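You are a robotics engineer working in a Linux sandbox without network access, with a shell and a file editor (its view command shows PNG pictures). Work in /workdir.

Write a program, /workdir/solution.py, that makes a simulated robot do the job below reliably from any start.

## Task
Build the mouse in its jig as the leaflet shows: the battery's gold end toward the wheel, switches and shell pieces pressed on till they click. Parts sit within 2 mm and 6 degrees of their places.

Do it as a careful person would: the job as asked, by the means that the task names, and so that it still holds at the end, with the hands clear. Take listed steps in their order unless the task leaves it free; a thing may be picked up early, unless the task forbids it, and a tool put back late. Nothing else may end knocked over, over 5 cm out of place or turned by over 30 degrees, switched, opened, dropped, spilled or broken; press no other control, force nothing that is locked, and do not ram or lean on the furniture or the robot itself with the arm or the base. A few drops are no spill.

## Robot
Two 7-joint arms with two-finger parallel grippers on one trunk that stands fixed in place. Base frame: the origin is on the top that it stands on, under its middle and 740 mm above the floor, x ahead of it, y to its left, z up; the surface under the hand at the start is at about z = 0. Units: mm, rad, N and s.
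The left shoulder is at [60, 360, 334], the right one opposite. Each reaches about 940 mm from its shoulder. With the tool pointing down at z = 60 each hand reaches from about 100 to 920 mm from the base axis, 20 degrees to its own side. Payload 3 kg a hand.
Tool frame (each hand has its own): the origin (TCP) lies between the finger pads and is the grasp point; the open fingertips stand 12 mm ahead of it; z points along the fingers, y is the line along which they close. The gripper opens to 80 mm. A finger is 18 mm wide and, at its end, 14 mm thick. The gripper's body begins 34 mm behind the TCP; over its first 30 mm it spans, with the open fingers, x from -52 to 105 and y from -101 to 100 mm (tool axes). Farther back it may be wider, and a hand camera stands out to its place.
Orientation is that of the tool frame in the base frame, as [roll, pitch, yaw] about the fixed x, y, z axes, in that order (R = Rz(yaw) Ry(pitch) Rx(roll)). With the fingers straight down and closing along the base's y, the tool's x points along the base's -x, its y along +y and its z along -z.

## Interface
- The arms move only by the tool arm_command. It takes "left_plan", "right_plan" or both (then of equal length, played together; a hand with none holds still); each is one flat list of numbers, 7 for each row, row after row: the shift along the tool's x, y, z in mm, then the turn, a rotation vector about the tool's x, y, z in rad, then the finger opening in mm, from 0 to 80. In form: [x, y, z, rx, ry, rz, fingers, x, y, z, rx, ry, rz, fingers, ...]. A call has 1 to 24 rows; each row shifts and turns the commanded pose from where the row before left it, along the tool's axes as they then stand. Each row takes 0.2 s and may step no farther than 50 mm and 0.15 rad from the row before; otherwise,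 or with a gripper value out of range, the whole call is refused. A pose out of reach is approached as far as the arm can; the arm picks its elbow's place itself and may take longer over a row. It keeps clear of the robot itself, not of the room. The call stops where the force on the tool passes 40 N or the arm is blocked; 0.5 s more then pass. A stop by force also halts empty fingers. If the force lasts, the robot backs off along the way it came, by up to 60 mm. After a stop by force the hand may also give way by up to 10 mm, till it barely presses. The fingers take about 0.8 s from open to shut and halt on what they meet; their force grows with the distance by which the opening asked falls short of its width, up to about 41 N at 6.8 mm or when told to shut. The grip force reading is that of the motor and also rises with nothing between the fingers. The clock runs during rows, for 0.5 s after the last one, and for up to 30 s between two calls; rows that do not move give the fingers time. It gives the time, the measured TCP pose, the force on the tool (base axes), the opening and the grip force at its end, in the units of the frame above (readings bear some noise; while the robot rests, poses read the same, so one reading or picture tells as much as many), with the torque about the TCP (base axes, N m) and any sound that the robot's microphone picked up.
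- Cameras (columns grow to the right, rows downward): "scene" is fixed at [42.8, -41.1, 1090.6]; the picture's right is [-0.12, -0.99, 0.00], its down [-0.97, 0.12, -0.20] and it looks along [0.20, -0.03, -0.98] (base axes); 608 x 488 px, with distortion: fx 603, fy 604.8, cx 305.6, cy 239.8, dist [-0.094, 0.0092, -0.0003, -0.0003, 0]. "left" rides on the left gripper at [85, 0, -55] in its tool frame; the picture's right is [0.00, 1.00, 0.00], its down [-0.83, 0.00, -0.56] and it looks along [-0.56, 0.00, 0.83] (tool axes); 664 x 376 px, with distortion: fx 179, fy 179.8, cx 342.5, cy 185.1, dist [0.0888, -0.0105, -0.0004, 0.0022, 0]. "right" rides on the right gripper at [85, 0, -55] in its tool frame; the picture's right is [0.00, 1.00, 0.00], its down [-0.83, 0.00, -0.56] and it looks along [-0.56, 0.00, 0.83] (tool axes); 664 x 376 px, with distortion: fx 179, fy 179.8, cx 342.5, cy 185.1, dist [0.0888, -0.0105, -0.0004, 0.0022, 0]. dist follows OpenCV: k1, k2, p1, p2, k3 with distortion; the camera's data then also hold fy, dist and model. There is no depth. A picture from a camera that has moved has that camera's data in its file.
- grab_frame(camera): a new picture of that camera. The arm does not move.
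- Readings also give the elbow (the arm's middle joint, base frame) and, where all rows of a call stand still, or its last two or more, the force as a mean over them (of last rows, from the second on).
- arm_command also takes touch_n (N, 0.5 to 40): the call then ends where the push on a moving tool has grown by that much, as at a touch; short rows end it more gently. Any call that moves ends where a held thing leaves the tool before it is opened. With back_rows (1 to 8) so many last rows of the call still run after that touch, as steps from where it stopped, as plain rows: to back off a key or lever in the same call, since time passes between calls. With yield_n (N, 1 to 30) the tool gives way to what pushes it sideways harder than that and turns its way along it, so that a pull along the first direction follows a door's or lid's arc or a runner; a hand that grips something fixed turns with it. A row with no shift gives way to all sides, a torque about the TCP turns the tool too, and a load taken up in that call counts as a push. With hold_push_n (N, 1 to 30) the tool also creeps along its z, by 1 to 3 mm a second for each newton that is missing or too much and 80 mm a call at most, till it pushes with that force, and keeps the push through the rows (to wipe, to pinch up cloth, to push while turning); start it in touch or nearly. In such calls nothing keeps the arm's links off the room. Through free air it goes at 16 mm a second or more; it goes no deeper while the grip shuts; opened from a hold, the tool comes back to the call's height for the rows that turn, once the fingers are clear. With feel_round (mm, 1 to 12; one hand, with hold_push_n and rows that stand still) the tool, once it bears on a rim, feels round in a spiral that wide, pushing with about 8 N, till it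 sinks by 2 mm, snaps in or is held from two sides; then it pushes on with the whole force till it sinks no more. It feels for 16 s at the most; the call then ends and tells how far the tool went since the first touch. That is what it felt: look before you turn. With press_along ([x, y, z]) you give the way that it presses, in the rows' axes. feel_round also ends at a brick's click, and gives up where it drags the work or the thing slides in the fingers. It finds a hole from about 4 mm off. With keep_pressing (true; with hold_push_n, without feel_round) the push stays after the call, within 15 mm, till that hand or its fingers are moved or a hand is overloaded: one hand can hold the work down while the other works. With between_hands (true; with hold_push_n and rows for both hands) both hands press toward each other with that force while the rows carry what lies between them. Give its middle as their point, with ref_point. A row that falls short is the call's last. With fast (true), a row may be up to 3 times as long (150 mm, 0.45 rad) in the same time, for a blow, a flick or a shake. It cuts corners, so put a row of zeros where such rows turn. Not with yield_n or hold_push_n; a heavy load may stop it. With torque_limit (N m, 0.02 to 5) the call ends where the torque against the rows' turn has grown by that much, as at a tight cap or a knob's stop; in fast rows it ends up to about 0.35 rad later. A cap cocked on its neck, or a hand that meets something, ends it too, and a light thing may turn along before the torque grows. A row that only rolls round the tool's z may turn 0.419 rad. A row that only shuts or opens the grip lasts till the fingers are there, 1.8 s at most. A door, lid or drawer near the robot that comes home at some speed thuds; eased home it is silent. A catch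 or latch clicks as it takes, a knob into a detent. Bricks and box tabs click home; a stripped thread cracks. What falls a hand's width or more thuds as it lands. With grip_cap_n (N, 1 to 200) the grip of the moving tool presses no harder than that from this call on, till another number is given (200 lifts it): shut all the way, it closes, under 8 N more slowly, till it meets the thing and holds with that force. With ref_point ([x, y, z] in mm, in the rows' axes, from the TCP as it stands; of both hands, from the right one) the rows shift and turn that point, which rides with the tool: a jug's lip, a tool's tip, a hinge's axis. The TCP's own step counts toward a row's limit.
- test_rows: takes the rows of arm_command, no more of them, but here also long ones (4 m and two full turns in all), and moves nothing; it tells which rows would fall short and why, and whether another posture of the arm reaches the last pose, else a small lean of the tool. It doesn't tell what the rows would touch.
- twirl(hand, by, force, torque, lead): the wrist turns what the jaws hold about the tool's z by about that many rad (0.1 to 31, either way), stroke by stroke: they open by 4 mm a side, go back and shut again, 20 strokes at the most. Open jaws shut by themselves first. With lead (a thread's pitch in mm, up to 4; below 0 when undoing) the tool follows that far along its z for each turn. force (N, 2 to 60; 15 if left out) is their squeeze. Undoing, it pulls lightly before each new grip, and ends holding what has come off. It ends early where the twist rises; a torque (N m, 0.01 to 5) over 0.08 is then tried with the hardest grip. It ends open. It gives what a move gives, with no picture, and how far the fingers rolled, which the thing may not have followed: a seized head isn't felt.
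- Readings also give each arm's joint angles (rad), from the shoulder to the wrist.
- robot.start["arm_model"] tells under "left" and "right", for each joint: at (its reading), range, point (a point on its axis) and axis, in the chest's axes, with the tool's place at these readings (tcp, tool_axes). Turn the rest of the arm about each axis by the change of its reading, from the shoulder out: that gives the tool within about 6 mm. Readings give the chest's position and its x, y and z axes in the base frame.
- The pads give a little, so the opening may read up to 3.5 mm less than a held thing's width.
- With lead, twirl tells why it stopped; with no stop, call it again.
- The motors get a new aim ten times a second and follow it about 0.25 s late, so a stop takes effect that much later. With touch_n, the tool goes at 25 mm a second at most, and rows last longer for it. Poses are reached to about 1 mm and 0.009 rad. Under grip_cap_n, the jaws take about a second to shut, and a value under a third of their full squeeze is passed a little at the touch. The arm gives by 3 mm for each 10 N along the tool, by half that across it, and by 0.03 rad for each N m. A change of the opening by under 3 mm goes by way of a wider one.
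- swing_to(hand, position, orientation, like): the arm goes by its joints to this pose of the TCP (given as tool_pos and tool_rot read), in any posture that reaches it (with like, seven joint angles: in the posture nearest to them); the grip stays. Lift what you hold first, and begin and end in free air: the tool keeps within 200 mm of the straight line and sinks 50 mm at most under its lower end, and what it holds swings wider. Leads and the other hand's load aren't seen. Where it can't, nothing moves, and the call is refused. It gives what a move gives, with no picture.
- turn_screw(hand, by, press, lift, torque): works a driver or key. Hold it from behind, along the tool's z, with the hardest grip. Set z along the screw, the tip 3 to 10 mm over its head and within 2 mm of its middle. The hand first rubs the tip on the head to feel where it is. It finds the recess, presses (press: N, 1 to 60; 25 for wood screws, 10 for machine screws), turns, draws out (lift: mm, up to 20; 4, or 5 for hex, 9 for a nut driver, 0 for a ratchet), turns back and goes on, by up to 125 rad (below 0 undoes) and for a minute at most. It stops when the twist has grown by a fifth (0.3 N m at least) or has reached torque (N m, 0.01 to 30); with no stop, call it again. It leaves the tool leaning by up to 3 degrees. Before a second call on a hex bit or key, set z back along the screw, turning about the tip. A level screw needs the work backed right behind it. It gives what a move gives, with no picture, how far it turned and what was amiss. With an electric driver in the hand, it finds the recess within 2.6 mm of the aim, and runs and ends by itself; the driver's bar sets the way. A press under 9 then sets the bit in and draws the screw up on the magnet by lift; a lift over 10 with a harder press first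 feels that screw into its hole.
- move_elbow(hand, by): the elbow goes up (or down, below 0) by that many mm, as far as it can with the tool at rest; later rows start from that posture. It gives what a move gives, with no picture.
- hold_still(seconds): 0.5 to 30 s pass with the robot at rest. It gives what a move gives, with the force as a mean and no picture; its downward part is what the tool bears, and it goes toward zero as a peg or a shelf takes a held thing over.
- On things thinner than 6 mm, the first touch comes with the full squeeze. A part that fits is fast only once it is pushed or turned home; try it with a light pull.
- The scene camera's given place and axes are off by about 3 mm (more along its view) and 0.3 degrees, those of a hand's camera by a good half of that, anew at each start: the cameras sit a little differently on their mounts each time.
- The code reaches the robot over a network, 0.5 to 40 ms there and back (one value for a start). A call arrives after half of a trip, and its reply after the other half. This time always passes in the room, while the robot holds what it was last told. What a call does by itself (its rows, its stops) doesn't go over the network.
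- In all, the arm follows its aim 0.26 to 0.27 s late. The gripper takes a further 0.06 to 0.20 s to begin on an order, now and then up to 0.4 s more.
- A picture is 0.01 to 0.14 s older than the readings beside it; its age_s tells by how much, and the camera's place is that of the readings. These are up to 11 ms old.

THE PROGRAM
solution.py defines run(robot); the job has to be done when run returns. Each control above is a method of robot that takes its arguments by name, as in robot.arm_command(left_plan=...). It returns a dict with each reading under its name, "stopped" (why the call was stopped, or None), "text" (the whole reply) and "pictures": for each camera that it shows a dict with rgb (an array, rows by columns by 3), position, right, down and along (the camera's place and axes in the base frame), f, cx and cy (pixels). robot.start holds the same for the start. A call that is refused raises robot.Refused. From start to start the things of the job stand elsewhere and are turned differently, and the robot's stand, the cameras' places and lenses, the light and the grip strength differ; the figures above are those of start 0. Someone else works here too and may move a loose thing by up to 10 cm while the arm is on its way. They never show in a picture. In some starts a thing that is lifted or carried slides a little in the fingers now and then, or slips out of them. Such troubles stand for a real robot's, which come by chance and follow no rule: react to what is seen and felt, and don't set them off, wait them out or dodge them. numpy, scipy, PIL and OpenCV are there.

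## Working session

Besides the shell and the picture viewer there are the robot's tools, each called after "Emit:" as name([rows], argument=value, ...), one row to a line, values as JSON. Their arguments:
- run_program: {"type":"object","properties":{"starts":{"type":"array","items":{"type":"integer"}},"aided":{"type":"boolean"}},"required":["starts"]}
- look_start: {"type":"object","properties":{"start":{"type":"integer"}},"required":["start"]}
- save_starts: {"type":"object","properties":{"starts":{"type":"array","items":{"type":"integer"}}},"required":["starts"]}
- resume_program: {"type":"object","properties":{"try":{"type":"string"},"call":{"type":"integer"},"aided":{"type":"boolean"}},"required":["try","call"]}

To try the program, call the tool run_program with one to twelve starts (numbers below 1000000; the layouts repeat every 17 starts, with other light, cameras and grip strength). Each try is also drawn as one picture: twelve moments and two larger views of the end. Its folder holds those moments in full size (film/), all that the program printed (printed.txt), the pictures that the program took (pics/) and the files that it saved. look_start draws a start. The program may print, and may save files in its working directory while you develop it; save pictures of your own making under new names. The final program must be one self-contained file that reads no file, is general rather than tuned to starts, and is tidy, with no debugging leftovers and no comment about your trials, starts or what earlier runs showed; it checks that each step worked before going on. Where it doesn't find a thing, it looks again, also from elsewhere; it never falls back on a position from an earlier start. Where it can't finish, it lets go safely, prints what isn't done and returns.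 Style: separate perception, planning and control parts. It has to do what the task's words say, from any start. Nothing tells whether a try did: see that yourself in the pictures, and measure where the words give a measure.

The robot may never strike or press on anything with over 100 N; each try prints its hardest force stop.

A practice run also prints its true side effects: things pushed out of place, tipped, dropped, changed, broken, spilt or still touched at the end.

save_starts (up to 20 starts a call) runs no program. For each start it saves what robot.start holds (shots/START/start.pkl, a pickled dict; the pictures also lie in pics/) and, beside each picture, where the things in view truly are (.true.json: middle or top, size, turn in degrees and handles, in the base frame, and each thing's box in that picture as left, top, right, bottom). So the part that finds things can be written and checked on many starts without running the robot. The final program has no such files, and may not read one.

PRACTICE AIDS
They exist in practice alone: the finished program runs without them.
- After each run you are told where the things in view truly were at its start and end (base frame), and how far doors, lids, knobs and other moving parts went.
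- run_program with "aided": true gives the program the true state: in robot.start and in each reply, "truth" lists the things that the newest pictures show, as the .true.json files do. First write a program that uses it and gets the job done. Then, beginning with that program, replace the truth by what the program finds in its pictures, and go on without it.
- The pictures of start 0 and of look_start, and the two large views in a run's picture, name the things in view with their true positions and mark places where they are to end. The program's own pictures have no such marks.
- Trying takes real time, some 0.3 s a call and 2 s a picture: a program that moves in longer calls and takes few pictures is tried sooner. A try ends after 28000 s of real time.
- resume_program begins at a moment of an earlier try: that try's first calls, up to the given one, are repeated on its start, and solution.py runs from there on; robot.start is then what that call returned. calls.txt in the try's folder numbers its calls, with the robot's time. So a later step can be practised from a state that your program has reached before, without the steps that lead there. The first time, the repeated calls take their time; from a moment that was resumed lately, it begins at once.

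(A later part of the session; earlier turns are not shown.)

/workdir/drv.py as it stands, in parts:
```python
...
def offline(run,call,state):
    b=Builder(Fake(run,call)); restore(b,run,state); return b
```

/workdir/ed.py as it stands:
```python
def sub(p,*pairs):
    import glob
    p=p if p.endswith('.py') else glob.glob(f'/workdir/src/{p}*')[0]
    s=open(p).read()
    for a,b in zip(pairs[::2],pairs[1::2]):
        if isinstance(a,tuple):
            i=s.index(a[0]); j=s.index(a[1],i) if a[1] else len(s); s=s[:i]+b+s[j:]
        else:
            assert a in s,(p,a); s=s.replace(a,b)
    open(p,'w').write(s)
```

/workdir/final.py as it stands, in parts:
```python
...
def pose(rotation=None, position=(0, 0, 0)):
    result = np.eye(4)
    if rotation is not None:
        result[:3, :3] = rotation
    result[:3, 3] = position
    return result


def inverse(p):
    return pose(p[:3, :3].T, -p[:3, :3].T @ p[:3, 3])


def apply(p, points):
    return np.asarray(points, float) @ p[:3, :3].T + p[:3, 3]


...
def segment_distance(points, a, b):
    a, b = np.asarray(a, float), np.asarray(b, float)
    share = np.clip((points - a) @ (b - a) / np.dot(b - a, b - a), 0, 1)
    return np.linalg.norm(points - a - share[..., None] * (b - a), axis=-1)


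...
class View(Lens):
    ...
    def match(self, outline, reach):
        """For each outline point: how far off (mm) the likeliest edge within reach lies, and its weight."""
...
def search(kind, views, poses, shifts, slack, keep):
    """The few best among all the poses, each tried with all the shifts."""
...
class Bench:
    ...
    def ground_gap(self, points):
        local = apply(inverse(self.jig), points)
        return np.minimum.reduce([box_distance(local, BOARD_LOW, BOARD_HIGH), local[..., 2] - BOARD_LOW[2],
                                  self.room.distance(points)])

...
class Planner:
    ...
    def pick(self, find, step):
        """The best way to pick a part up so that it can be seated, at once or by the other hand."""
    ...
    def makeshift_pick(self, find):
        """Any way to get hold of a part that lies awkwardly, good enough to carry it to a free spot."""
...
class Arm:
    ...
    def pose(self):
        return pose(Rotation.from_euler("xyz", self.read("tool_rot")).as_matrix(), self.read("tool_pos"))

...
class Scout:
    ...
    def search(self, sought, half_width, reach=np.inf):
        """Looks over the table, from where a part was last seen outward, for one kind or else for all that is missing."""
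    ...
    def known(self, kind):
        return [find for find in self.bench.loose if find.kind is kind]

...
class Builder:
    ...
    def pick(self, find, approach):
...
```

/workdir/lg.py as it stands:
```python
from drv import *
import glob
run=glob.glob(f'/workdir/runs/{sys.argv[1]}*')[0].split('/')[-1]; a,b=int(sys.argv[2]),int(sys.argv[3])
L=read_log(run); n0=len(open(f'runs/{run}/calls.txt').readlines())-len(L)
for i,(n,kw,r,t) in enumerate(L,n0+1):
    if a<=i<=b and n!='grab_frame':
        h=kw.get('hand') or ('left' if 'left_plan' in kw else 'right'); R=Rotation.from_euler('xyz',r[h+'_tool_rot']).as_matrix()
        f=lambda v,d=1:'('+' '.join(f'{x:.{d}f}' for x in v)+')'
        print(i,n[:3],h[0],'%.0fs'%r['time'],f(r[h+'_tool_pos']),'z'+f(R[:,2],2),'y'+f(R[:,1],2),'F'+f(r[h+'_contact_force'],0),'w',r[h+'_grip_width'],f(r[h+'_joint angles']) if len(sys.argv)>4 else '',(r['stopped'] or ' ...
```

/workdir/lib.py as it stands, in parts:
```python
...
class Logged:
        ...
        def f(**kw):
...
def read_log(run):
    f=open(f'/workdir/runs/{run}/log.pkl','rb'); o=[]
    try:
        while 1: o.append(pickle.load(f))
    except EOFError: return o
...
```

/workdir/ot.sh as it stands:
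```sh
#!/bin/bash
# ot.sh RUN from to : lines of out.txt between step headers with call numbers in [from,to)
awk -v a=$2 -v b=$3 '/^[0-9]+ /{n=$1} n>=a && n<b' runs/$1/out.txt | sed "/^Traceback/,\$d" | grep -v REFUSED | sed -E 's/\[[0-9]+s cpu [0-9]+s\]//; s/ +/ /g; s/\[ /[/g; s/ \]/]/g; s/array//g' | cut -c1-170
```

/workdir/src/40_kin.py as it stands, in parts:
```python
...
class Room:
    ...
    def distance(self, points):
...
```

```bash
cd /workdir && cat > qs.py <<'EOF'
import sys,glob,re,numpy as np,collections
D=collections.defaultdict(lambda:collections.defaultdict(list))
for pat in sys.argv[1:]:
  for d in sorted(glob.glob(f'runs/{pat}_*')):
    cur=''
    for l in open(d+'/out.txt'):
        if l.startswith('Traceback'): break
        m=re.match(r'\d+ ([a-z ]+?)  ',l); cur=m[1] if m else cur
        if m:=re.search(r"examined .*\('([a-z ]+)', array.*\), ([\d.]+)\)",l): D[m[1]]['exam'].append(float(m[2]))
        if m:=re.search(r"again ([-\d.]+)",l): D[cur]['again'].append(float(m[1]))
        if m:=re.search(r"held (\d) .* ([-\d.]+) [-\d.]+$",l): D[cur]['held'+('1' if m[1]=='1' else 'n')].append(float(m[2]))
        if m:=re.search(r"placed .*\] ([-\d.]+) (true|$)",l): D[cur]['placed'].append(float(m[1]))
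        if m:=re.search(r"still ([a-z]+) ([-\d.]+)",l): D[m[1]]['still'].append(float(m[2]))
for k,v in D.items(): print(f'{k:13}',*[f'{n}:'+'/'.join(f'{x:.2f}' for x in np.percentile(v[n],(0,15,50))) for n in('exam','again','held1','heldn','placed','still') if v[n]])
EOF
python qs.py 032 033; ./ot.sh 033_start79 0 130 | grep examined| cut -c1-120; python lg.py 033_start79 263 270;  python lg.py 033_start79 275 286;  ./ot.sh 033_start79 720 840 | cut -c1-150
```

```text
left button   exam:0.50/0.79/0.98 again:0.12/0.68/0.90 held1:-0.01/0.26/0.37 heldn:-0.45/0.21/0.53 placed:0.63/0.75/0.90
circuit board exam:0.76/0.82/0.97 again:-0.32/0.62/0.77 held1:0.43/0.74/0.89 placed:1.09/1.14/1.24
palm cover    exam:0.79/0.93/1.00 again:0.58/0.69/0.85 held1:0.20/0.32/0.45 heldn:0.50/0.65/0.75 placed:0.55/0.65/0.79
battery       exam:0.97/0.99/1.02 again:-0.12/0.85/0.93 held1:0.54/0.69/0.83 heldn:0.69/0.78/0.82 placed:0.93/0.99/1.02 still:0.77/0.89/0.98
right button  exam:0.46/0.77/0.98 again:0.06/0.37/0.85 held1:0.15/0.18/0.37 heldn:-0.25/0.28/0.60 placed:0.62/0.81/0.91
speed key     exam:0.80/0.95/1.04 again:0.68/0.83/0.90 held1:0.43/0.59/0.73 heldn:0.54/0.70/0.84 placed:0.91/0.99/1.02
lens          exam:0.79/0.95/1.05 again:-0.41/0.31/0.86 held1:-0.01/0.24/0.53 placed:0.85/0.92/1.10
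nose strip    exam:0.70/0.79/0.92 again:0.13/0.28/0.51 held1:0.26/0.29/0.38 heldn:0.55/0.73/0.85 placed:0.66/0.77/0.93
switch        exam:0.82/0.92/1.01 again:0.55/0.76/0.82 held1:0.34/0.57/0.67 placed:0.86/0.97/1.02
weight        exam:0.70/0.88/1.06 again:0.12/0.69/0.92 held1:0.27/0.59/0.74 heldn:0.65/0.65/0.67 placed:0.43/0.60/1.31 still:0.00/1.04/1.23
wheel         exam:0.70/0.71/0.72 again:0.28/0.40/0.47 held1:0.39/0.46/0.55 placed:0.26/0.68/0.86 still:0.68/0.85/0.97
 examined 51 [336. -85. 25.] 1071 2 False ('right button', ([334.4, -86.6, 20.3]), 1.08)
 examined 57 [355. -190. 25.] 1321 2 False ('left button', ([345.7, -200.7, 20.1]), 1.0)
 examined 63 [401. -95. 19.] 183 2 False ('speed key', ([405.8, -91. , 15.9]), 1.05)
 examined 69 [169. 180. 22.] 584 2 False ('battery', ([161.8, 191.8, 19.]), 0.98)
 examined 75 [366. 19. 17.] 166 2 False ('nose strip', ([365.7, 20.9, 15.9]), 0.92)
 examined 81 [239. 149. 16.] 98 2 False ('switch', ([239.1, 147.8, 16.7]), 1.06)
 examined 87 [239. 254. 23.] 840 2 False ('circuit board', ([241.9, 272.4, 21.2]), 1.04)
 examined 93 [318. 244. 29.] 1873 2 False ('palm cover', ([333.3, 235.3, 27.6]), 1.15)
 examined 99 [423. 20. 16.] 104 2 False ('weight', ([416. , 17.9, 18.6]), 1.17)
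 examined 104 [121. -47. 4.] 48 2 False ('lens', ([121.9, -46.1, 7.5]), 1.07)
 examined 110 [94. -0. 4.] 26 2 False ('weight', ([101.4, -2.4, 7.3]), 1.3)
 examined 117 [142. -155. 16.] 72 2 False ('switch', ([141. , -154.2, 16.6]), 0.96)
263 swi r 441s (292.0 164.6 137.3) z(-0.25 0.44 -0.87) y(-0.97 -0.04 0.26) F(-1 1 -0) w 11.3   
264 swi r 444s (266.4 212.2 110.0) z(-0.60 -0.36 -0.71) y(-0.51 0.86 -0.00) F(-0 0 1) w 11.3   
265 arm r 445s (197.0 211.2 53.4) z(-0.60 -0.36 -0.71) y(-0.51 0.86 -0.00) F(-1 -1 -0) w 22.0   
267 arm r 446s (185.3 205.3 40.2) z(-0.60 -0.36 -0.71) y(-0.51 0.86 -0.00) F(-1 -0 0) w 22.0   
268 swi r 447s (182.5 204.2 38.1) z(-0.60 -0.36 -0.71) y(-0.51 0.86 -0.00) F(0 -0 -0) w 22.0   
269 arm r 448s (178.2 202.9 34.1) z(-0.60 -0.36 -0.71) y(-0.51 0.86 -0.00) F(0 1 0) w 22.0   
270 arm r 449s (178.2 202.5 39.5) z(-0.60 -0.36 -0.71) y(-0.51 0.86 -0.00) F(-0 -0 -1) w 22.0   
276 arm l 460s (183.6 205.2 39.6) z(-0.60 -0.36 -0.71) y(-0.52 0.86 -0.00) F(0 -0 1) w 21.8   
277 swi l 461s (182.1 203.4 37.9) z(-0.60 -0.36 -0.71) y(-0.52 0.86 -0.00) F(0 -0 1) w 21.8   
278 arm l 462s (177.4 200.6 32.0) z(-0.60 -0.36 -0.71) y(-0.52 0.86 -0.00) F(-0 0 -0) w 21.8   
279 arm l 465s (176.6 199.9 109.4) z(-0.60 -0.36 -0.71) y(-0.52 0.86 -0.00) F(0 0 -0) w 21.8   
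280 swi l 471s (265.7 212.0 109.9) z(-0.61 -0.36 -0.71) y(-0.51 0.86 0.00) F(-0 1 0) w 21.8   
281 arm l 472s (194.4 211.0 54.9) z(-0.60 -0.36 -0.71) y(-0.51 0.86 0.00) F(-0 -0 0) w 21.8   
283 arm l 474s (180.8 205.3 39.9) z(-0.60 -0.36 -0.71) y(-0.51 0.86 0.00) F(1 0 -0) w 21.8   
284 swi l 474s (182.2 203.7 38.0) z(-0.61 -0.36 -0.71) y(-0.51 0.86 0.00) F(0 0 -1) w 21.8   
285 arm l 475s (177.2 200.4 32.9) z(-0.61 -0.36 -0.71) y(-0.51 0.86 0.00) F(0 0 -0) w 21.8   
286 arm l 476s (176.6 200.7 34.7) z(-0.61 -0.36 -0.71) y(-0.51 0.86 0.00) F(-1 0 0) w 21.8   
777 weight 
 base 783 [-0.63 0.23 -0.09] [-0. 0. -0.5] 1.58 placed [0.59 0. -1.76] [12.8 -0.1 -0.] 0.59 true [-0.4 -34.2 2.6] yaw -72.0 tilt 0
 base 789 [-0.64 0.21 -0.09] [-0. 0. -0.5] 1.59 placed [0.12 -0.92 3.41] [12.9 0.2 0.] 0.53 true [0.6 -34.7 -2.5] yaw -72.0 tilt 0
 press [-0.14 -0.2 -4.72] [0.1 0. 0.1] True [-17. -24. 28.1]
 base 798 [-0.52 0.08 -0.1] [-0. -0. -0.5] 1.58 placed [0.32 0.26 -4.96] [4.2 -19.8 -0.] 0.74 true [-0.5 -34.3 5.9] yaw -72.0 tilt 0
 base 804 [-0.47 0.07 -0.1] [-0. 0. -0.5] 1.59 placed [0.21 -0.84 3.57] [12.2 0.8 -0.] 0.5 true [0.6 -34.4 -2.7] yaw -72.0 tilt 0
 press [0.09 0.57 -4.61] [-0. -0.2 0.] True [-17. -24. 28.1]
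 base 813 [-0.43 0.07 -0.12] [-0. 0. -0.4] 1.57 placed [-0.64 -0.49 -2.48] [7.4 12.2 -0.] 0.63 true [0.3 -35.2 3.4] yaw -72.0 tilt 0
 base 819 [-0.54 -0.01 -0.12] [-0. -0. -0.3] 1.52 placed [0.14 -0.95 2.91] [4.2 0.9 0.] 0.43 true [0.9 -34.5 -2.] yaw -72.0 tilt 0
!! 819 it does not sit in its place 
820 weight 
 examined 831 [87. -5. 4.] 34 2 False ('weight', ([87.4, -4.1, 5.2]), 1.27)
!! 831 there is no room to grasp it 
832 weight 
 review 836 [0.27 0.08 -0.1] [-0. -0. 0.9] 1.24
!! 836 there is no room to grasp it 
837 weight 
 review 841 [-0.38 0.08 -0.01] [0. 0. -1.] 1.01
!! 841 there is no room to grasp it 
```

```bash
cd /workdir && cat src/40_kin.py; cat > t10.py <<'EOF'
from drv import *
import glob,re
for d in sorted(glob.glob('runs/03[0-3]*')):
    run=d[5:]; L=read_log(run); S=sorted(int(re.findall(r'state_(\d+)',f)[0]) for f in glob.glob(d+'/state_*')); b=offline(run,S[0],S[0]); best=[]
    for i,(n,kw,r,t) in enumerate(L):
        if n=='grab_frame': continue
        side=kw.get('hand') or ('left' if 'left_plan' in kw else 'right'); arm=b.arms[side=='right']; arm.readings.update(r)
        P=apply(arm.pose,BODY_SKIN); D=b.bench.room.distance(P); k=D.argmin()
        s=f'{run} {i+1} {side[0]} tcp{arm.pose[:3,3].round()} d={D[k]:.1f} at{P[k].round()} hand{BODY_SKIN[k].round()} g={b.bench.ground_gap(P).min():.1f}'
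        if 'out of reach' in r['text']: print('OUT',s,[l for l in r['text'].split('\n') if 'out of reach' in l][0][:150])
        elif P[k][0]<300: best.append((D[k],s))
    if min(best)[0]<9: print('ok ',min(best)[1])
EOF
python t10.py
```

```text
# =============================================================================
# PLANNING: postures of the arms and ways between them
# =============================================================================

HAND_BALLS = np.array([(0, y, -66, 40) for y in (-72, -36, 0, 36, 72)]
                      + [(85, 0, -55, 24), (50, 0, -70, 15), (-38, 0, -58, 25), (0, -40, -15, 22), (0, 40, -15, 22),
                         (0, 0, -125, 58), (0, 0, -175, 55), (0, 0, -215, 55)], float)
WRIST_BALLS = 3
EASY_RANGE = np.array([(-2.2, 2.2), (-1.1, 1.6), (-1.25, 1.25), (0.6, 3), (-2.5, 2.5), (-0.35, 3), (-4, 4)])
LOOSE_TOP = 48.0


class Kinematics:
    """One arm as a chain of joints; all methods take many postures at once."""

    def __init__(self, model, chest):
        self.rest = np.array(model["at"])
        self.low, self.high = np.clip(np.array(model["range"]) + (0.04, -0.04), *EASY_RANGE.T[..., None]).T
        self.points = np.array(model["point"]) + chest
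        self.axes = unit(model["axis"])
        self.tool = pose(np.array(model["tool_axes"]).T, np.array(model["tcp"]) + chest)
        self.cross = np.array([np.cross(np.eye(3), a) for a in self.axes])
        self.shoulder = self.points[0]
        self.radii = np.r_[HAND_BALLS[:, 3], 72, 62, 62, 80, 72, 68, 68]

    def forward(self, joints):
        """Tool poses, and the points and directions of the joints' axes."""
        joints = np.atleast_2d(joints)
        frame = np.tile(np.eye(4), (len(joints), 1, 1))
        points, axes = [], []
        for i, angle in enumerate((joints - self.rest).T):
            points.append(frame[:, :3, :3] @ self.points[i] + frame[:, :3, 3])
            axes.append(frame[:, :3, :3] @ self.axes[i])
            step = np.tile(np.eye(4), (len(joints), 1, 1))
            angle, k = angle[:, None, None], self.cross[i]
            step[:, :3, :3] += np.sin(angle) * k + (1 - np.cos(angle)) * (k @ k)
            step[:, :3, 3] = self.points[i] - step[:, :3, :3] @ self.points[i]
            frame = frame @ step
        return frame @ self.tool, np.stack(points, 1), np.stack(axes, 1)

    def margin(self, joints):
        return np.minimum(joints - self.low, self.high - joints)

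    def solve(self, targets, seeds, rounds=45, relax=True):
        """Joint angles for the target poses, and which of them are reached."""
        joints = np.array(seeds, float)
        targets = np.broadcast_to(targets, (len(joints), 4, 4))
        for step in range(rounds + 1):
            tool, points, axes = self.forward(joints)
            miss = np.c_[(targets[:, :3, 3] - tool[:, :3, 3]) / 300,
                         turn_vector(targets[:, :3, :3] @ tool[:, :3, :3].transpose(0, 2, 1))]
            if step == rounds:
                break
            jacobian = np.concatenate([np.cross(axes, tool[:, None, :3, 3] - points) / 300, axes], 2)
            ease = np.clip(self.margin(joints) / 0.25, 0.08, 1)[..., None] * jacobian
            undo = ease @ np.linalg.inv(jacobian.transpose(0, 2, 1) @ ease + 3e-4 * np.eye(6))
            drift = np.zeros_like(joints)
            if relax and step < rounds - 8:
                drift = 0.25 * (np.exp((self.low - joints) / 0.25) - np.exp((joints - self.high) / 0.25))
                drift[:, 2] -= 0.04 * joints[:, 2]
            rest = miss - np.einsum("nj,njk->nk", drift, jacobian)
            change = drift + np.einsum("njk,nk->nj", undo, rest)
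            change *= np.minimum(1, 0.45 / np.maximum(np.abs(change).max(1, keepdims=True), 1e-9))
            joints = np.clip(joints + change, self.low + 0.02, self.high - 0.02)
        return joints, np.linalg.norm(miss, axis=1) < 1.5e-3

    def seeds(self, target):
        """Postures with the elbow up from which to look for a way to the target."""
        reach = target[:3, 3] - 200 * target[:3, 2] - self.shoulder
        bearing = np.arctan2(reach[1], reach[0]) * self.axes[0, 2]
        return np.array([(bearing, -0.2, 0, 2.4, forearm, 0.9, roll)
                         for forearm, roll in ((0, -2.7), (0, -0.8), (0, 1.1), (1.5, -2.2), (1.5, 0.6),
                                               (-1.5, -2.2), (-1.5, 0.6))])

    def balls(self, joints):
        """Centres of balls that cover the hand, the wrist, the forearm and the upper arm."""
        tool, points, _ = self.forward(joints)
        hand = apply_each(tool, HAND_BALLS[:, :3])
        shoulder, upper, elbow, wrist = (points[:, i] for i in (1, 2, 3, 4))
        links = [wrist, 0.7 * wrist + 0.3 * elbow, 0.35 * wrist + 0.65 * elbow, elbow,
                 0.85 * upper + 0.15 * shoulder, 0.55 * upper + 0.45 * shoulder, 0.25 * upper + 0.75 * shoulder]
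        return np.concatenate([hand, np.stack(links, 1)], 1)

    def strain(self, joints):
        return np.exp(-self.margin(joints) / 0.15).sum(-1) + 0.3 * np.abs(joints[..., 2]) + 0.08 * joints[..., 4] ** 2


class Room:
    """What stands fixed: the walls, the rack, the trunk, the arms' feet and the leaflet behind the work board."""

    def __init__(self, shoulders):
        self.shoulders = shoulders
        self.leaflet_foot = None

    def distance(self, points):
        drum = np.maximum(np.hypot(points[..., 0], points[..., 1]) - 55, points[..., 2] - 95)
        gaps = [drum, box_distance(points, (-110, -28, 86), (82, 28, 116)),
                segment_distance(points, (0, 0, 110), (-230, 0, 900)) - 28]
        if self.leaflet_foot is None:
            gaps.append(np.maximum(points[..., 2] - LEAFLET_TOP, 450 - points[..., 0]))
        else:
            x, y, z = np.moveaxis(apply(inverse(self.leaflet_foot), points), -1, 0)
            gaps += [np.maximum.reduce([0.566 * z - 0.824 * x, z - LEAFLET_TOP, np.abs(y) - 265]), 190 - x, 635 - np.abs(y)]
        for shoulder in self.shoulders:
            x, y, z = np.moveaxis(points - shoulder * (1, 1, 0), -1, 0)
            y, taper = np.abs(y), 0.2 * np.clip(z - 14, 0, 170)
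            foot = np.maximum.reduce([y - 95 + taper, 0.66 * x + 0.75 * y - 76 + taper / 2, x - 72, -160 - x, z - 145])
            gaps += [foot, segment_distance(points, shoulder * (1, 1, 0), shoulder) - 62,
                     segment_distance(points, shoulder - 70 * Z, shoulder) - 88]
        return np.minimum.reduce(gaps)


class Reach:
    """Chooses postures for an arm, and ways between postures, that touch nothing."""

    def __init__(self, kinematics, room):
        self.kin, self.room = kinematics, room
        self.random = np.random.default_rng(0)
        self.refused = []

    def fixed_gap(self, balls, hand):
        """The least gap that an arm's balls, or the first of them, leave to the room and to the other arm's column.

        With `hand`, the hand too must stay clear of the room and above all loose parts.
        """
        number = np.arange(balls.shape[1])
        radii, in_hand, top = self.kin.radii[number], number < len(HAND_BALLS) - WRIST_BALLS, self.kin.shoulder * (1, -1, 1)
        column = segment_distance(balls, top * (1, 1, 0), top) - np.where(in_hand, 96, 146)
        room = np.where((hand | ~in_hand) & (number < len(self.kin.radii) - 2), self.room.distance(balls), np.inf)
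        ground = np.where(hand | (number >= len(HAND_BALLS) - 1), balls[..., 2] - LOOSE_TOP, np.inf)
        return (np.minimum.reduce([column, room, ground]) - radii).min(1)

    def clearance(self, joints, others=None, hand=True):
        """The least gap to what is fixed and to the other arm's balls."""
        balls, first = self.kin.balls(joints), 0 if hand else len(HAND_BALLS) - WRIST_BALLS
        gap = self.fixed_gap(balls, hand)
        if others is not None:
            between = np.linalg.norm(balls[:, :, None] - others, axis=-1) - self.kin.radii[:, None] - self.kin.radii
            gap = np.minimum(gap, between[:, first:].min((1, 2)))
        return gap

    def awkwardness(self, tools):
        """A quick guess at the cost of tool poses; infinite for most of those that the arm cannot take."""
        balls = apply_each(tools, HAND_BALLS[:, :3])
        folded = ramp(np.linalg.norm(balls[:, -1] - self.kin.shoulder, axis=1), 310, 200)
        return np.where((self.fixed_gap(balls, False) > 3) & (folded < 1), 2 * folded, np.inf)

    def postures(self, chains, others=None, near=None):
        """For each chain of nearby tool poses, the easiest postures along it and their strain (inf: none)."""
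        chains = np.array(chains)
        seeds = np.array([self.kin.seeds(chain[0]) for chain in chains])
        count = seeds.shape[1]
        joints, track, cost = seeds.reshape(-1, 7), [], 0
        for i in range(chains.shape[1]):
            joints, reached = self.kin.solve(np.repeat(chains[:, i], count, 0), joints, 12 if i else 45, relax=not i)
            gap = self.clearance(joints, others, hand=False)
            fine = reached & (gap > 3)
            if i:
                fine &= np.abs(joints - track[-1]).max(1) < 1.0
            cost = np.maximum(cost, np.where(fine, self.kin.strain(joints) + np.exp(-np.maximum(gap, 0) / 15), np.inf))
            track.append(joints)
        for refused in self.refused:
            cost = cost + 4 * np.exp(-np.square(np.stack(track) - refused) @ (2, 2, 2, 2, 1, 1, 0.2)).max(0)
        if near is not None:
            cost = cost + 0.02 * np.abs(joints - near).sum(1)
        best = cost.reshape(-1, count).argmin(1) + count * np.arange(len(chains))
        return np.stack(track, 1)[best], cost[best]

    def way_is_free(self, a, b, others):
        share = np.linspace(0, 1, 25)
        joints = a + share[:, None] * (b - a)
        gaps = self.clearance(joints, others)
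        needed = np.minimum(20, np.minimum(gaps[0] + 40 * share, gaps[-1] + 40 * (1 - share)) - 3)
        tool = self.kin.forward(joints)[0][:, :3, 3]
        return bool((gaps >= needed).all() and tool[:, 2].min() > 0.88 * min(tool[0, 2], tool[-1, 2])
                    and segment_distance(tool, tool[0], tool[-1] + 1e-3).max() < 170)

    def way(self, a, b, others):
        """Postures to swing through on a short free way, ending with b, or None."""
        if self.way_is_free(a, b, others):
            return [b]
        spread = np.linspace(0.03, 0.7, 400)[:, None]
        vias = a + self.random.uniform(0.1, 0.9, spread.shape) * (b - a) + self.random.normal(0, spread, (len(spread), 7))
        vias[:, 1] -= self.random.uniform(0, 0.6, len(vias))
        vias = np.clip(vias, self.kin.low + 0.1, self.kin.high - 0.1)
        vias = vias[self.clearance(vias, others) > 20]
        tools = self.kin.forward(np.r_[[a, b], vias])[0][:, :3, 3]
        detours = sum(np.linalg.norm(tools[2:] - tools[i], axis=1) + 60 * np.abs(vias - end).max(1) for i, end in enumerate((a, b)))
        ends = [], []
        for via in vias[np.argsort(detours + tools[2:, 2])]:
            free = self.way_is_free(a, via, others), self.way_is_free(via, b, others)
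            if all(free):
                return [via, b]
            if any(free):
                ends[free[1]].append(via)
        for first, second in itertools.product(ends[0][:40:3], ends[1][:40:3]):
            if self.way_is_free(first, second, others):
                return [first, second, b]
        return None
ok  030_start41 152 r tcp[139. 113.  58.] d=2.1 at[78. 30. 93.] hand[ -4. 103. -35.] g=2.1
ok  030_start44 361 r tcp[122.  -1.  18.] d=4.1 at[86. 10. 86.] hand[-52. -22. -53.] g=4.1
OUT 030_start45 451 r tcp[ 185. -403.  114.] d=47.0 at[ 136. -452.  201.] hand[  22. -103.  -35.] g=47.0 right hand out of reach, approached as far as the arm can: row 6 (row 6: the arm would meet the robot's body; short by 17.0 mm and 0.052 rad)
ok  030_start45 151 l tcp[121. -45.  26.] d=4.3 at[ 86. -27.  84.] hand[-52.  13. -45.] g=4.3
ok  030_start46 311 l tcp[160. -31.  47.] d=4.1 at[ 79. -32. 117.] hand[-32.  74. -70.] g=4.1
ok  030_start47 169 l tcp[121.  18.  25.] d=5.2 at[ 39. -46.  65.] hand[  22. -103.  -35.] g=3.2
ok  030_start48 413 l tcp[118. -25.  28.] d=3.6 at[85. -6. 84.] hand[-52.  22. -37.] g=3.6
OUT 031_start52 1357 r tcp[ 173. -400.  134.] d=30.1 at[ 146. -437.  237.] hand[100.  17. -47.] g=30.1 right hand out of reach, approached as far as the arm can: row 14 (row 14: the arm would meet the robot's body; short by 15.0 mm and 0.035 rad)
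ok  031_start62 180 l tcp[124. -47.  35.] d=7.9 at[ 88. -34.  85.] hand[-52.  -4. -37.] g=7.9
ok  032_start58 151 r tcp[140. 115.  58.] d=3.7 at[ 86.  28. 111.] hand[  4. 103. -52.] g=3.7
OUT 032_start60 784 r tcp[264.  38. 197.] d=27.2 at[ 92.  45. 134.] hand[ -20.   90. -158.] g=27.2 right hand out of reach, approached as far as the arm can: row 15 (row 15: the arm would meet the robot's body; short by 5.0 mm and 0.0 rad)
ok  032_start63 341 l tcp[159. -32.  27.] d=4.4 at[ 79. -32. 114.] hand[-32.  74. -87.] g=4.4
ok  032_start65 353 l tcp[118. -24.  29.] d=4.0 at[85. -0. 84.] hand[-52.  22. -37.] g=4.0
ok  032_start66 672 l tcp[121. 464. 125.] d=1.4 at[124. 419. 245.] hand[114. -17. -56.] g=1.4
ok  033_start66 178 l tcp[ 28. -84.  19.] d=3.9 at[ 12. -50.  99.] hand[ 73.  17. -47.] g=3.9
ok  033_start68 143 l tcp[144.  32.  36.] d=4.8 at[ 86. -30. 111.] hand[ 32. -83. -70.] g=4.8
OUT 033_start71 832 r tcp[346. -91. 170.] d=91.5 at[ 170. -248.  177.] hand[  45.   20. -230.] g=69.2 right hand out of reach, approached as far as the arm can: row 7 (row 7: the arm would meet the robot's body; short by 7.0 mm and 0.017 rad)
ok  033_start71 666 l tcp[ 123. -213.   20.] d=4.9 at[  38. -270.   63.] hand[ 22. 103. -35.] g=4.9
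ok  033_start72 644 r tcp[156.  11.  36.] d=4.8 at[ 87.  29. 115.] hand[-32. -64. -78.] g=4.8
OUT 033_start74 363 r tcp[ 186. -279.   23.] d=29.5 at[ 126. -294.  135.] hand[114. -17. -56.] g=10.7 right hand out of reach, approached as far as the arm can: row 2 (row 2: the arm would meet the robot's body; short by 6.0 mm and 0.0 rad)
OUT 033_start74 364 r tcp[ 185. -278.   46.] d=31.3 at[ 124. -292.  158.] hand[114. -17. -56.] g=31.3 right hand out of reach, approached as far as the arm can: row 2 (row 2: the arm would meet the robot's body; short by 6.0 mm and 0.0 rad)
OUT 033_start74 401 r tcp[ 190. -280.   28.] d=29.1 at[ 131. -299.  140.] hand[114. -17. -56.] g=11.9 right hand out of reach, approached as far as the arm can: row 3 (row 3: the arm would meet the robot's body; short by 6.0 mm and 0.0 rad)
OUT 033_start74 431 r tcp[ 189. -280.   28.] d=28.4 at[ 133. -302.  141.] hand[114. -17. -56.] g=13.5 right hand out of reach, approached as far as the arm can: row 1 (row 1: the arm would meet the robot's body; short by 5.0 mm and 0.0 rad)
OUT 033_start79 269 r tcp[178. 203.  34.] d=26.1 at[133. 296.  74.] hand[ 22. 103. -35.] g=12.0 right hand out of reach, approached as far as the arm can: row 2 (row 2: the arm would meet the robot's body; short by 6.0 mm and 0.0 rad)
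OUT 033_start79 270 r tcp[178. 202.  40.] d=26.9 at[133. 295.  80.] hand[ 22. 103. -35.] g=17.4 right hand out of reach, approached as far as the arm can: row 1 (row 1: the arm would meet the robot's body; short by 7.0 mm and 0.0 rad)
OUT 033_start79 278 l tcp[177. 201.  32.] d=27.1 at[132. 293.  72.] hand[ 22. 103. -35.] g=9.7 left hand out of reach, approached as far as the arm can: row 2 (row 2: the arm would meet the robot's body; short by 4.0 mm and 0.0 rad)
OUT 033_start79 285 l tcp[177. 200.  33.] d=27.6 at[132. 293.  74.] hand[ 22. 103. -35.] g=10.5 left hand out of reach, approached as far as the arm can: row 2 (row 2: the arm would meet the robot's body; short by 4.0 mm and 0.0 rad)
OUT 033_start79 286 l tcp[177. 201.  35.] d=27.2 at[132. 294.  75.] hand[ 22. 103. -35.] g=12.3 left hand out of reach, approached as far as the arm can: row 1 (row 1: the arm would meet the robot's body; short by 11.0 mm and 0.0 rad)
OUT 033_start79 433 l tcp[187. -64. 214.] d=62.5 at[ 86. -64. 167.] hand[-22. 103. -35.] g=62.5 left hand out of reach, approached as far as the arm can: row 18 (row 18: the arm would meet the robot's body; short by 18.0 mm and 0.087 rad)
ok  033_start79 121 l tcp[121. -46.  41.] d=1.9 at[ 84. -27.  91.] hand[-52.  13. -37.] g=1.9
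```

```bash
cd /workdir && cat > e.py <<'EOF'
from ed import sub
sub('40',('            gaps += [foot, segment','        return np.minimum.reduce(gaps)'),'''            gaps += [foot - SELF_MARGIN, segment_distance(points, shoulder * (1, 1, 0), shoulder) - 60 - SELF_MARGIN]
''','LOOSE_TOP = 48.0\n','LOOSE_TOP = 48.0\nSELF_MARGIN = 28.0\n')
EOF
python e.py; python lg.py 033_start79 329 337; cat > t11.py <<'EOF'
from drv import *
run='033_start79'
b=offline(run,334,327); f=b.scout.known(WEIGHT)[-1]; a=b.arms[1]
print(f.centre,f.pose[2,:3]); H=inverse(a.pose)@f.pose; print(apply(H,[(0,0,6.9),(0,0,-6.9)]))
b=offline(run,327,327); f=b.scout.known(WEIGHT)[-1]
for i in range(3):
    t=time.time(); p=b.planner.makeshift_pick(f); H=inverse(p.path[-1])@f.pose; print(p.arm.side,p.cost,apply(H,[(0,0,6.9),(0,0,-6.9)]).ravel(),p.path[-1][:3,2],p.path[-1][:3,0],time.time()-t)
b=offline('033_start74',364,365) if os.path.exists('runs/033_start74/state_365.pkl') else offline('033_start74',364,364); f=b.scout.known(NOSE)[-1]; print(f.centre,f.pose[:3,:3])
print(b.planner.pick(f,STEPS[9]))
for i in range(3):
    t=time.time(); p=b.planner.makeshift_pick(f); print(p and (p.arm.side,p.cost,p.path[-1][:3,2],p.path[-1][:3,0]),time.time()-t)
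EOF
python t11.py
```

```text
329 swi r 563s (200.1 0.9 109.7) z(-0.44 -0.06 -0.90) y(0.11 -0.99 0.02) F(0 0 0) w 18.0   
330 arm r 564s (129.2 1.9 51.6) z(-0.44 -0.07 -0.90) y(0.11 -0.99 0.02) F(0 -1 -1) w 18.0   
332 arm r 565s (121.0 -0.9 34.8) z(-0.44 -0.07 -0.90) y(0.11 -0.99 0.02) F(-0 0 -0) w 18.0   
333 swi r 566s (119.4 -0.1 30.2) z(-0.44 -0.07 -0.90) y(0.11 -0.99 0.02) F(0 1 1) w 18.0   
334 swi r 567s (114.9 -0.7 19.7) z(-0.44 -0.07 -0.90) y(0.11 -0.99 0.02) F(0 -0 0) w 18.0   
335 arm r 568s (114.9 -0.8 19.6) z(-0.44 -0.07 -0.90) y(0.11 -0.99 0.02) F(-0 0 0) w 0.2   
336 arm r 570s (114.9 -0.8 19.6) z(-0.44 -0.07 -0.90) y(0.11 -0.99 0.02) F(0 -0 -0) w 19.1   
337 arm r 572s (198.7 1.8 110.7) z(-0.44 -0.06 -0.90) y(0.11 -0.99 0.02) F(1 0 1) w 19.1   
[101.42  -2.36   7.26] [-0.01  0.01  1.  ]
[[-9.86  0.15 11.02]
 [-3.56 -0.25 23.29]]
right 2.2573945517204956 [-10.5    0.19   8.27  -4.32  -0.49  20.59] [-0.42 -0.1  -0.9 ] [ 0.89  0.12 -0.43] 5.806111812591553
right 2.074695293981484 [-8.66  0.16  9.47 -2.44 -1.43 21.68] [-0.42 -0.16 -0.89] [ 0.9   0.09 -0.43] 4.535027742385864Traceback (most recent call last):
  File "/workdir/t11.py", line 7, in <module>
    t=time.time(); p=b.planner.makeshift_pick(f); H=inverse(p.path[-1])@f.pose; print(p.arm.side,p.cost,apply(H,[(0,0,6.9),(0,0,-6.9)]).ravel(),p.path[-1][:3,2],p.path[-1][:3,0],time.time()-t)
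                                                            ^^^^^^
AttributeError: 'NoneType' object has no attribute 'path'
```

```bash
cd /workdir && wc -l src/*.py && cat src/62_builder.py
```

```text
    95 src/00_head.py
    84 src/10_mesh.py
   218 src/15_parts.py
    33 src/17_hand.py
   238 src/20_view.py
    74 src/22_calib.py
   226 src/24_fit.py
   205 src/26_survey.py
   199 src/40_kin.py
   215 src/42_grasp.py
   315 src/44_plan.py
   163 src/60_arm.py
   225 src/61_scout.py
   279 src/62_builder.py
  2569 total
# =============================================================================
# CONTROL: building the mouse
# =============================================================================

class Builder:
    """Fits the parts one after the other, and makes sure of each."""

    def __init__(self, robot):
        readings = dict(robot.start)
        chest = np.array(readings["chest position"])
        room = Room([readings["arm_model"][side]["point"][0] + chest for side in ("left", "right")])
        self.arms = left, right = [Arm(robot, side, readings, room) for side in ("left", "right")]
        left.other, right.other = right, left
        self.bench = Bench(room)
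        self.planner = Planner(self.bench, self.arms)
        self.scout = Scout(robot, self.arms, self.bench, self.planner)
        self.placed = set()
        self.stumbles = 0

    def pick(self, find, approach):
        arm, tool = approach.arm, approach.path[-1]
        arm.other.park()
        arm.opening = approach.opening
        arm.follow(approach, 2)
        tool = shifted(tool, Z * max(0.3 - self.bench.finger_height(tool[None], approach.opening)[0], 0))
        picture = arm.picture()
        again = find_near(find.kind, [picture], find.pose, self.bench.scenery([find]), sway=(0, 0, 0.1), leeway=TIGHT)
        print('  again', round(again.quality, 2), round(drift(again, find, picture.pose), 2), 'cost', round(approach.cost, 1))
        if again.quality < 0.25 and not find.steady or drift(again, find, picture.pose) > 1.5:
            find.sure = False
            arm.travel(approach.path[0])
            raise Setback("it is no longer where it was seen")
        if not self.grasp(arm, tool, approach, find):
            find.sure = False
            arm.travel(*approach.path[1::-1], step=20)
            raise Setback("the fingers missed it")
        self.scout.forget(find)
        self.stumbles = 0
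        arm.travel(approach.lift, approach.path[0], step=20)
        return arm

    def grasp(self, arm, tool, approach, find):
        """Closes the fingers on a part at a tool pose close ahead, and tells whether they hold it."""
        spare = max(1.5 - self.bench.finger_height(tool[None], approach.opening)[0], 0)
        arm.travel(backed(tool, 15), rest=2)
        arm.glide(backed(tool, 12))
        arm.glide(shifted(tool, spare * Z))
        if np.linalg.norm(arm.force) > 8:
            print('  bumped', arm.force)
            arm.reach.refused.append(arm.joints)
            return False
        if spare:
            arm.move(shifted(arm.aim, Z * min(tool[2, 3] - arm.pose[2, 3], 0)), step=0.4, rest=1, touch_n=3)
        arm.set_fingers(0, GRIP)
        print('  grasp', arm.side, dstr(arm.pose, tool), 'width', arm.width, 'of', round(approach.width, 1), arm.force, round(spare, 1))
        if arm.width < EMPTY or abs(arm.width - approach.width + 1) > 2.5 and not approach.makeshift:
            find.misses += arm.width < EMPTY
            arm.reach.refused.append(arm.joints)
            arm.set_fingers(max(approach.opening, arm.width + RELEASE + 1))
            return False
        error = apply(inverse(tool), arm.pose[:3, 3]) * (1, 0, 1)
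        arm.held = Find(find.kind, squared(find.kind, shifted(inverse(tool) @ find.pose, -error)), quality=1.0)
        return True

    def find_held(self, arm, pictures):
        leeway = (2, 0.5, 2, 0.01, 0.1, 0.01) if len(pictures) > 1 else TIGHT
        find = find_near(arm.held.kind, pictures, arm.held.pose, self.bench.things(), arm.side, (4, 2, 4), (0.1, 0.4, 0.1), leeway)
        print('  held', len(pictures), dstr(find.pose, arm.held.pose, find.kind.shape.centre), round(find.evidence), round(find.quality, 2), arm.width)
        return find

    def has_slid(self, arm):
        return drift(self.find_held(arm, [arm.picture()]), arm.held, arm.camera.mount) > 1.2

    def meet(self, hold, visit, stages=None):
        visit.arm.park()
        hold.arm.swing(hold.postures[-1], hold.path[-1])
        visit.arm.follow(visit, stages)

    def inspect(self, arm):
        """Measures with both hands' cameras how the part lies in the fingers."""
        pictures = [arm.picture()]
        for _ in range(2):
            cameras = [apply(inverse(picture.hands[arm.side][1]), picture.pose[:3, 3]) for picture in pictures]
            self.meet(*needed(self.planner.inspection(arm, cameras), "it cannot be shown to the other hand"))
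            pictures.append(arm.other.picture())
            arm.other.travel(backed(arm.other.aim, STAND_OFF))
        arm.held = self.find_held(arm, pictures)

    def pass_on(self, give, take):
        giver, taker = give.arm, take.arm
        taker.opening = take.opening
        self.meet(give, take, 2)
        giver.held = self.find_held(giver, [giver.picture(), taker.picture()])
        part = Find(giver.held.kind, giver.pose @ giver.held.pose)
        if not self.grasp(taker, part.pose @ take.grasp, take, part):
            taker.travel(backed(taker.aim, 20), backed(taker.aim, STAND_OFF), step=20)
            raise Setback("the other hand missed it")
        giver.release()
        giver.travel(backed(giver.aim, 20), backed(giver.aim, STAND_OFF), step=20)
        return taker

    def lay_down(self, arm, step=None):
        lay = needed(self.planner.laying(arm, step), "it cannot be laid down")
        arm.other.park()
        arm.follow(lay, 1)
        arm.travel(shifted(lay.path[-1], 12 * Z), rest=1)
        arm.move(shifted(lay.path[-1], -8 * Z), step=0.85, touch_n=3)
        kind, place = arm.held.kind, apply(arm.pose, arm.held.centre)
        print('  laid', LOG.n, place.round(), dstr(arm.pose, lay.path[-1]), (arm.pose @ arm.held.pose)[2, :3])
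        arm.release()
        arm.travel(*(backed(arm.aim, distance) for distance in (2, 6, 20)), raised(backed(arm.aim, 20)), step=15)
        return place, kind

    def make_room(self, find):
        """Moves a part that lies awkwardly to a free spot, or else a part that is in its way."""
        near = sorted(self.bench.loose, key=lambda other: np.linalg.norm(other.centre - find.centre))
        for other in (other for other in near if np.linalg.norm(other.centre - find.centre) < 110):
            approach = self.planner.makeshift_pick(other)
            if approach and not other.sure:
                return self.scout.review(other)
            if approach:
                return self.scout.examine(*self.lay_down(self.pick(other, approach)))
        find.sure = False
        raise Setback("there is no room to grasp it")

    def take_up(self, step):
        for _ in range(6):
            find = self.scout.locate(step.kind)
            approach = self.planner.pick(find, step)
            if approach:
                return self.pick(find, approach)
            self.make_room(find)
        raise Setback("there is no room to grasp it")

    def fetch(self, step):
        """Gets the part into a hand, held so that it can be seated; gives that hand's way to the seat."""
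        arm = next((arm for arm in self.arms if arm.held), None)
        doubtful = arm is not None
        self.stumbles += doubtful
        for _ in range(7):
            arm = arm or self.take_up(step)
            if doubtful or step.kind in STEMMED or self.has_slid(arm):
                self.inspect(arm)
            known = arm.held.kind is step.kind and arm.held.quality > 0.12 and self.stumbles < 3
            approach = known and self.planner.seating(arm, step)
            if approach:
                return approach
            meeting = known and self.planner.meeting(arm, step)
            if meeting:
                arm, doubtful = self.pass_on(*meeting), True
            else:
                self.scout.examine(*self.lay_down(arm, step if known else None))
                arm, doubtful = None, False
        raise Setback("no grasp was found with which it can be seated")

    def seat(self, step, approach):
        arm = approach.arm
        goal = twin_nearest(step.kind, self.bench.goal(step), approach.path[-1] @ arm.held.pose)
        arm.other.park()
        arm.follow(approach, 1)
        arm.travel(shifted(goal, Z * (step.lead + 8)) @ inverse(arm.held.pose), rest=1)
        print('  hover', LOG.n, arm.side, pstr(inverse(arm.held.pose)))
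        if self.has_slid(arm):
            raise Setback("it slid in the fingers")
        arm.clicked = arm.other.clicked = False
        self.insert(arm, step, goal)
        if step.clicks and not step.drop and not arm.clicked:
            arm.move(shifted(goal, -6 * Z) @ inverse(arm.held.pose), step=0.7, touch_n=12)
            print('   push', dstr(arm.pose @ arm.held.pose, goal, step.foot), arm.clicked)
        self.placed.add(step)
        arm.release()
        self.lift_off(arm)

    @staticmethod
    def lift_off(arm):
        arm.travel(*(shifted(arm.aim, height * Z) for height in (1, 3, 6, 12, 20)), raised(shifted(arm.aim, 20 * Z)))

    def insert(self, arm, step, goal):
        """Lowers the part till it touches, again and again round the place, till it sinks into its seat."""
        tool, target = goal @ inverse(arm.held.pose), apply(goal, step.foot)
        hole, error = Hole(self.bench.base[:3, :3], step.doubt), np.zeros(3)
        for attempt in range(18):
            aim = hole.likeliest() - error
            arm.glide(shifted(tool, aim + Z * (step.lead + 1.5)))
            arm.move(shifted(tool, aim + Z * (step.drop - 1.5)), step=0.7, touch_n=min(4 + 2 * attempt, 8))
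            foot = apply(arm.pose @ arm.held.pose, step.foot) - target
            print('   poke', foot @ self.bench.base[:3, :3], arm.clicked, arm.width)
            if arm.clicked or foot[2] < step.gate:
                return
            hole.missed(foot)
            error += 0.4 * ((foot - aim) * (1, 1, 0) - error)
        raise Setback("it did not go into its seat")

    def press(self, step, height):
        """Presses a part, which stands about this far above its place, home with the shut fingers."""
        approach = needed(self.planner.pressing(step), "there is no room to press it")
        arm, tool = approach.arm, approach.path[-1]
        arm.other.park()
        arm.opening = 0.0
        arm.follow(approach, 1)
        arm.travel(shifted(tool, Z * (height + 8)), rest=2)
        arm.move(shifted(tool, -6 * Z), step=0.85, touch_n=12 if step.clicks else 6)
        print('   press', dstr(arm.pose, tool), arm.clicked, apply(inverse(self.bench.base), tool[:3, 3]))
        self.lift_off(arm)

    def fit(self, step):
        """Puts a part in its place, presses it home if need be, and makes sure that it sits there."""
        print(LOG.n, step.kind.name, dump(self), clock())
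        if step not in self.placed:
            self.seat(step, self.fetch(step))
        for pressed in range(3):
            for find in self.scout.checks(step):
                goal, clicked = Find(step.kind, self.bench.goal(step)), any(arm.clicked for arm in self.arms)
                offset, angle = np.linalg.norm(find.centre - goal.centre), separation(find.pose, goal.pose)[1]
                if find.quality > 0.3 and (clicked and offset < 3 if step.clicks else offset < 1.7 and angle < 0.1):
                    self.bench.fitted[step] = goal if step.clicks else find
                    return
                if step.clicks and find.quality > 0.5:
                    break
            if find.quality < 0.45 or offset > 6 or angle > 0.3 or pressed == 2:
                break
            self.press(step, offset)
        self.placed.remove(step)
        self.scout.last_seen = goal.centre
        raise Setback("it does not sit in its place")

    def recover(self):
        """Brings both hands into free air."""
        for arm in sorted(self.arms, key=lambda arm: arm.held is not None):
            arm.aim = arm.pose
            if arm.lost_at is not None:
                self.scout.last_seen, arm.lost_at = arm.lost_at, None
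            if separation(arm.pose, arm.other.pose)[0] < STAND_OFF:
                arm.move(backed(arm.aim, STAND_OFF), step=20)
            elif arm.pose[2, 3] < CARRY_HEIGHT - 5:
                arm.move(raised(arm.aim), step=15)

    def persist(self, job, tries):
        """Tries a job till it works; the last setback is passed on."""
        for _ in range(tries - 1):
            try:
                return job()
            except Setback as reason:
                print('!!', LOG.n, reason, LOG.setback())
                with contextlib.suppress(Setback):
                    self.recover()
        return job()

    def build(self):
        self.persist(self.scout.find_board, 3)
        self.scout.survey()
        for step in STEPS:
            self.persist(functools.partial(self.fit, step), 10)
            for earlier in self.scout.displaced():
                del self.bench.fitted[earlier]
                self.persist(functools.partial(self.fit, earlier), 10)

    def finish(self):
        """Lays down what is still held and takes the hands away."""
        self.recover()
        for arm in self.arms:
            if arm.held:
                self.lay_down(arm)
        for arm in self.arms:
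            arm.park()


def run(robot):
    builder = Builder(robot)
    try:
        builder.build()
        print("The mouse is built.")
    except (Setback, Defeat, robot.Refused) as reason:
        names = [step.kind.name for step in builder.bench.unfitted()]
        print(f"Stopped at the {names[0]}: {reason}. Not fitted: {', '.join(names)}.")
    try:
        builder.persist(builder.finish, 3)
    except (Setback, Defeat, robot.Refused) as reason:
        print(f"The hands could not be taken away: {reason}.")
```

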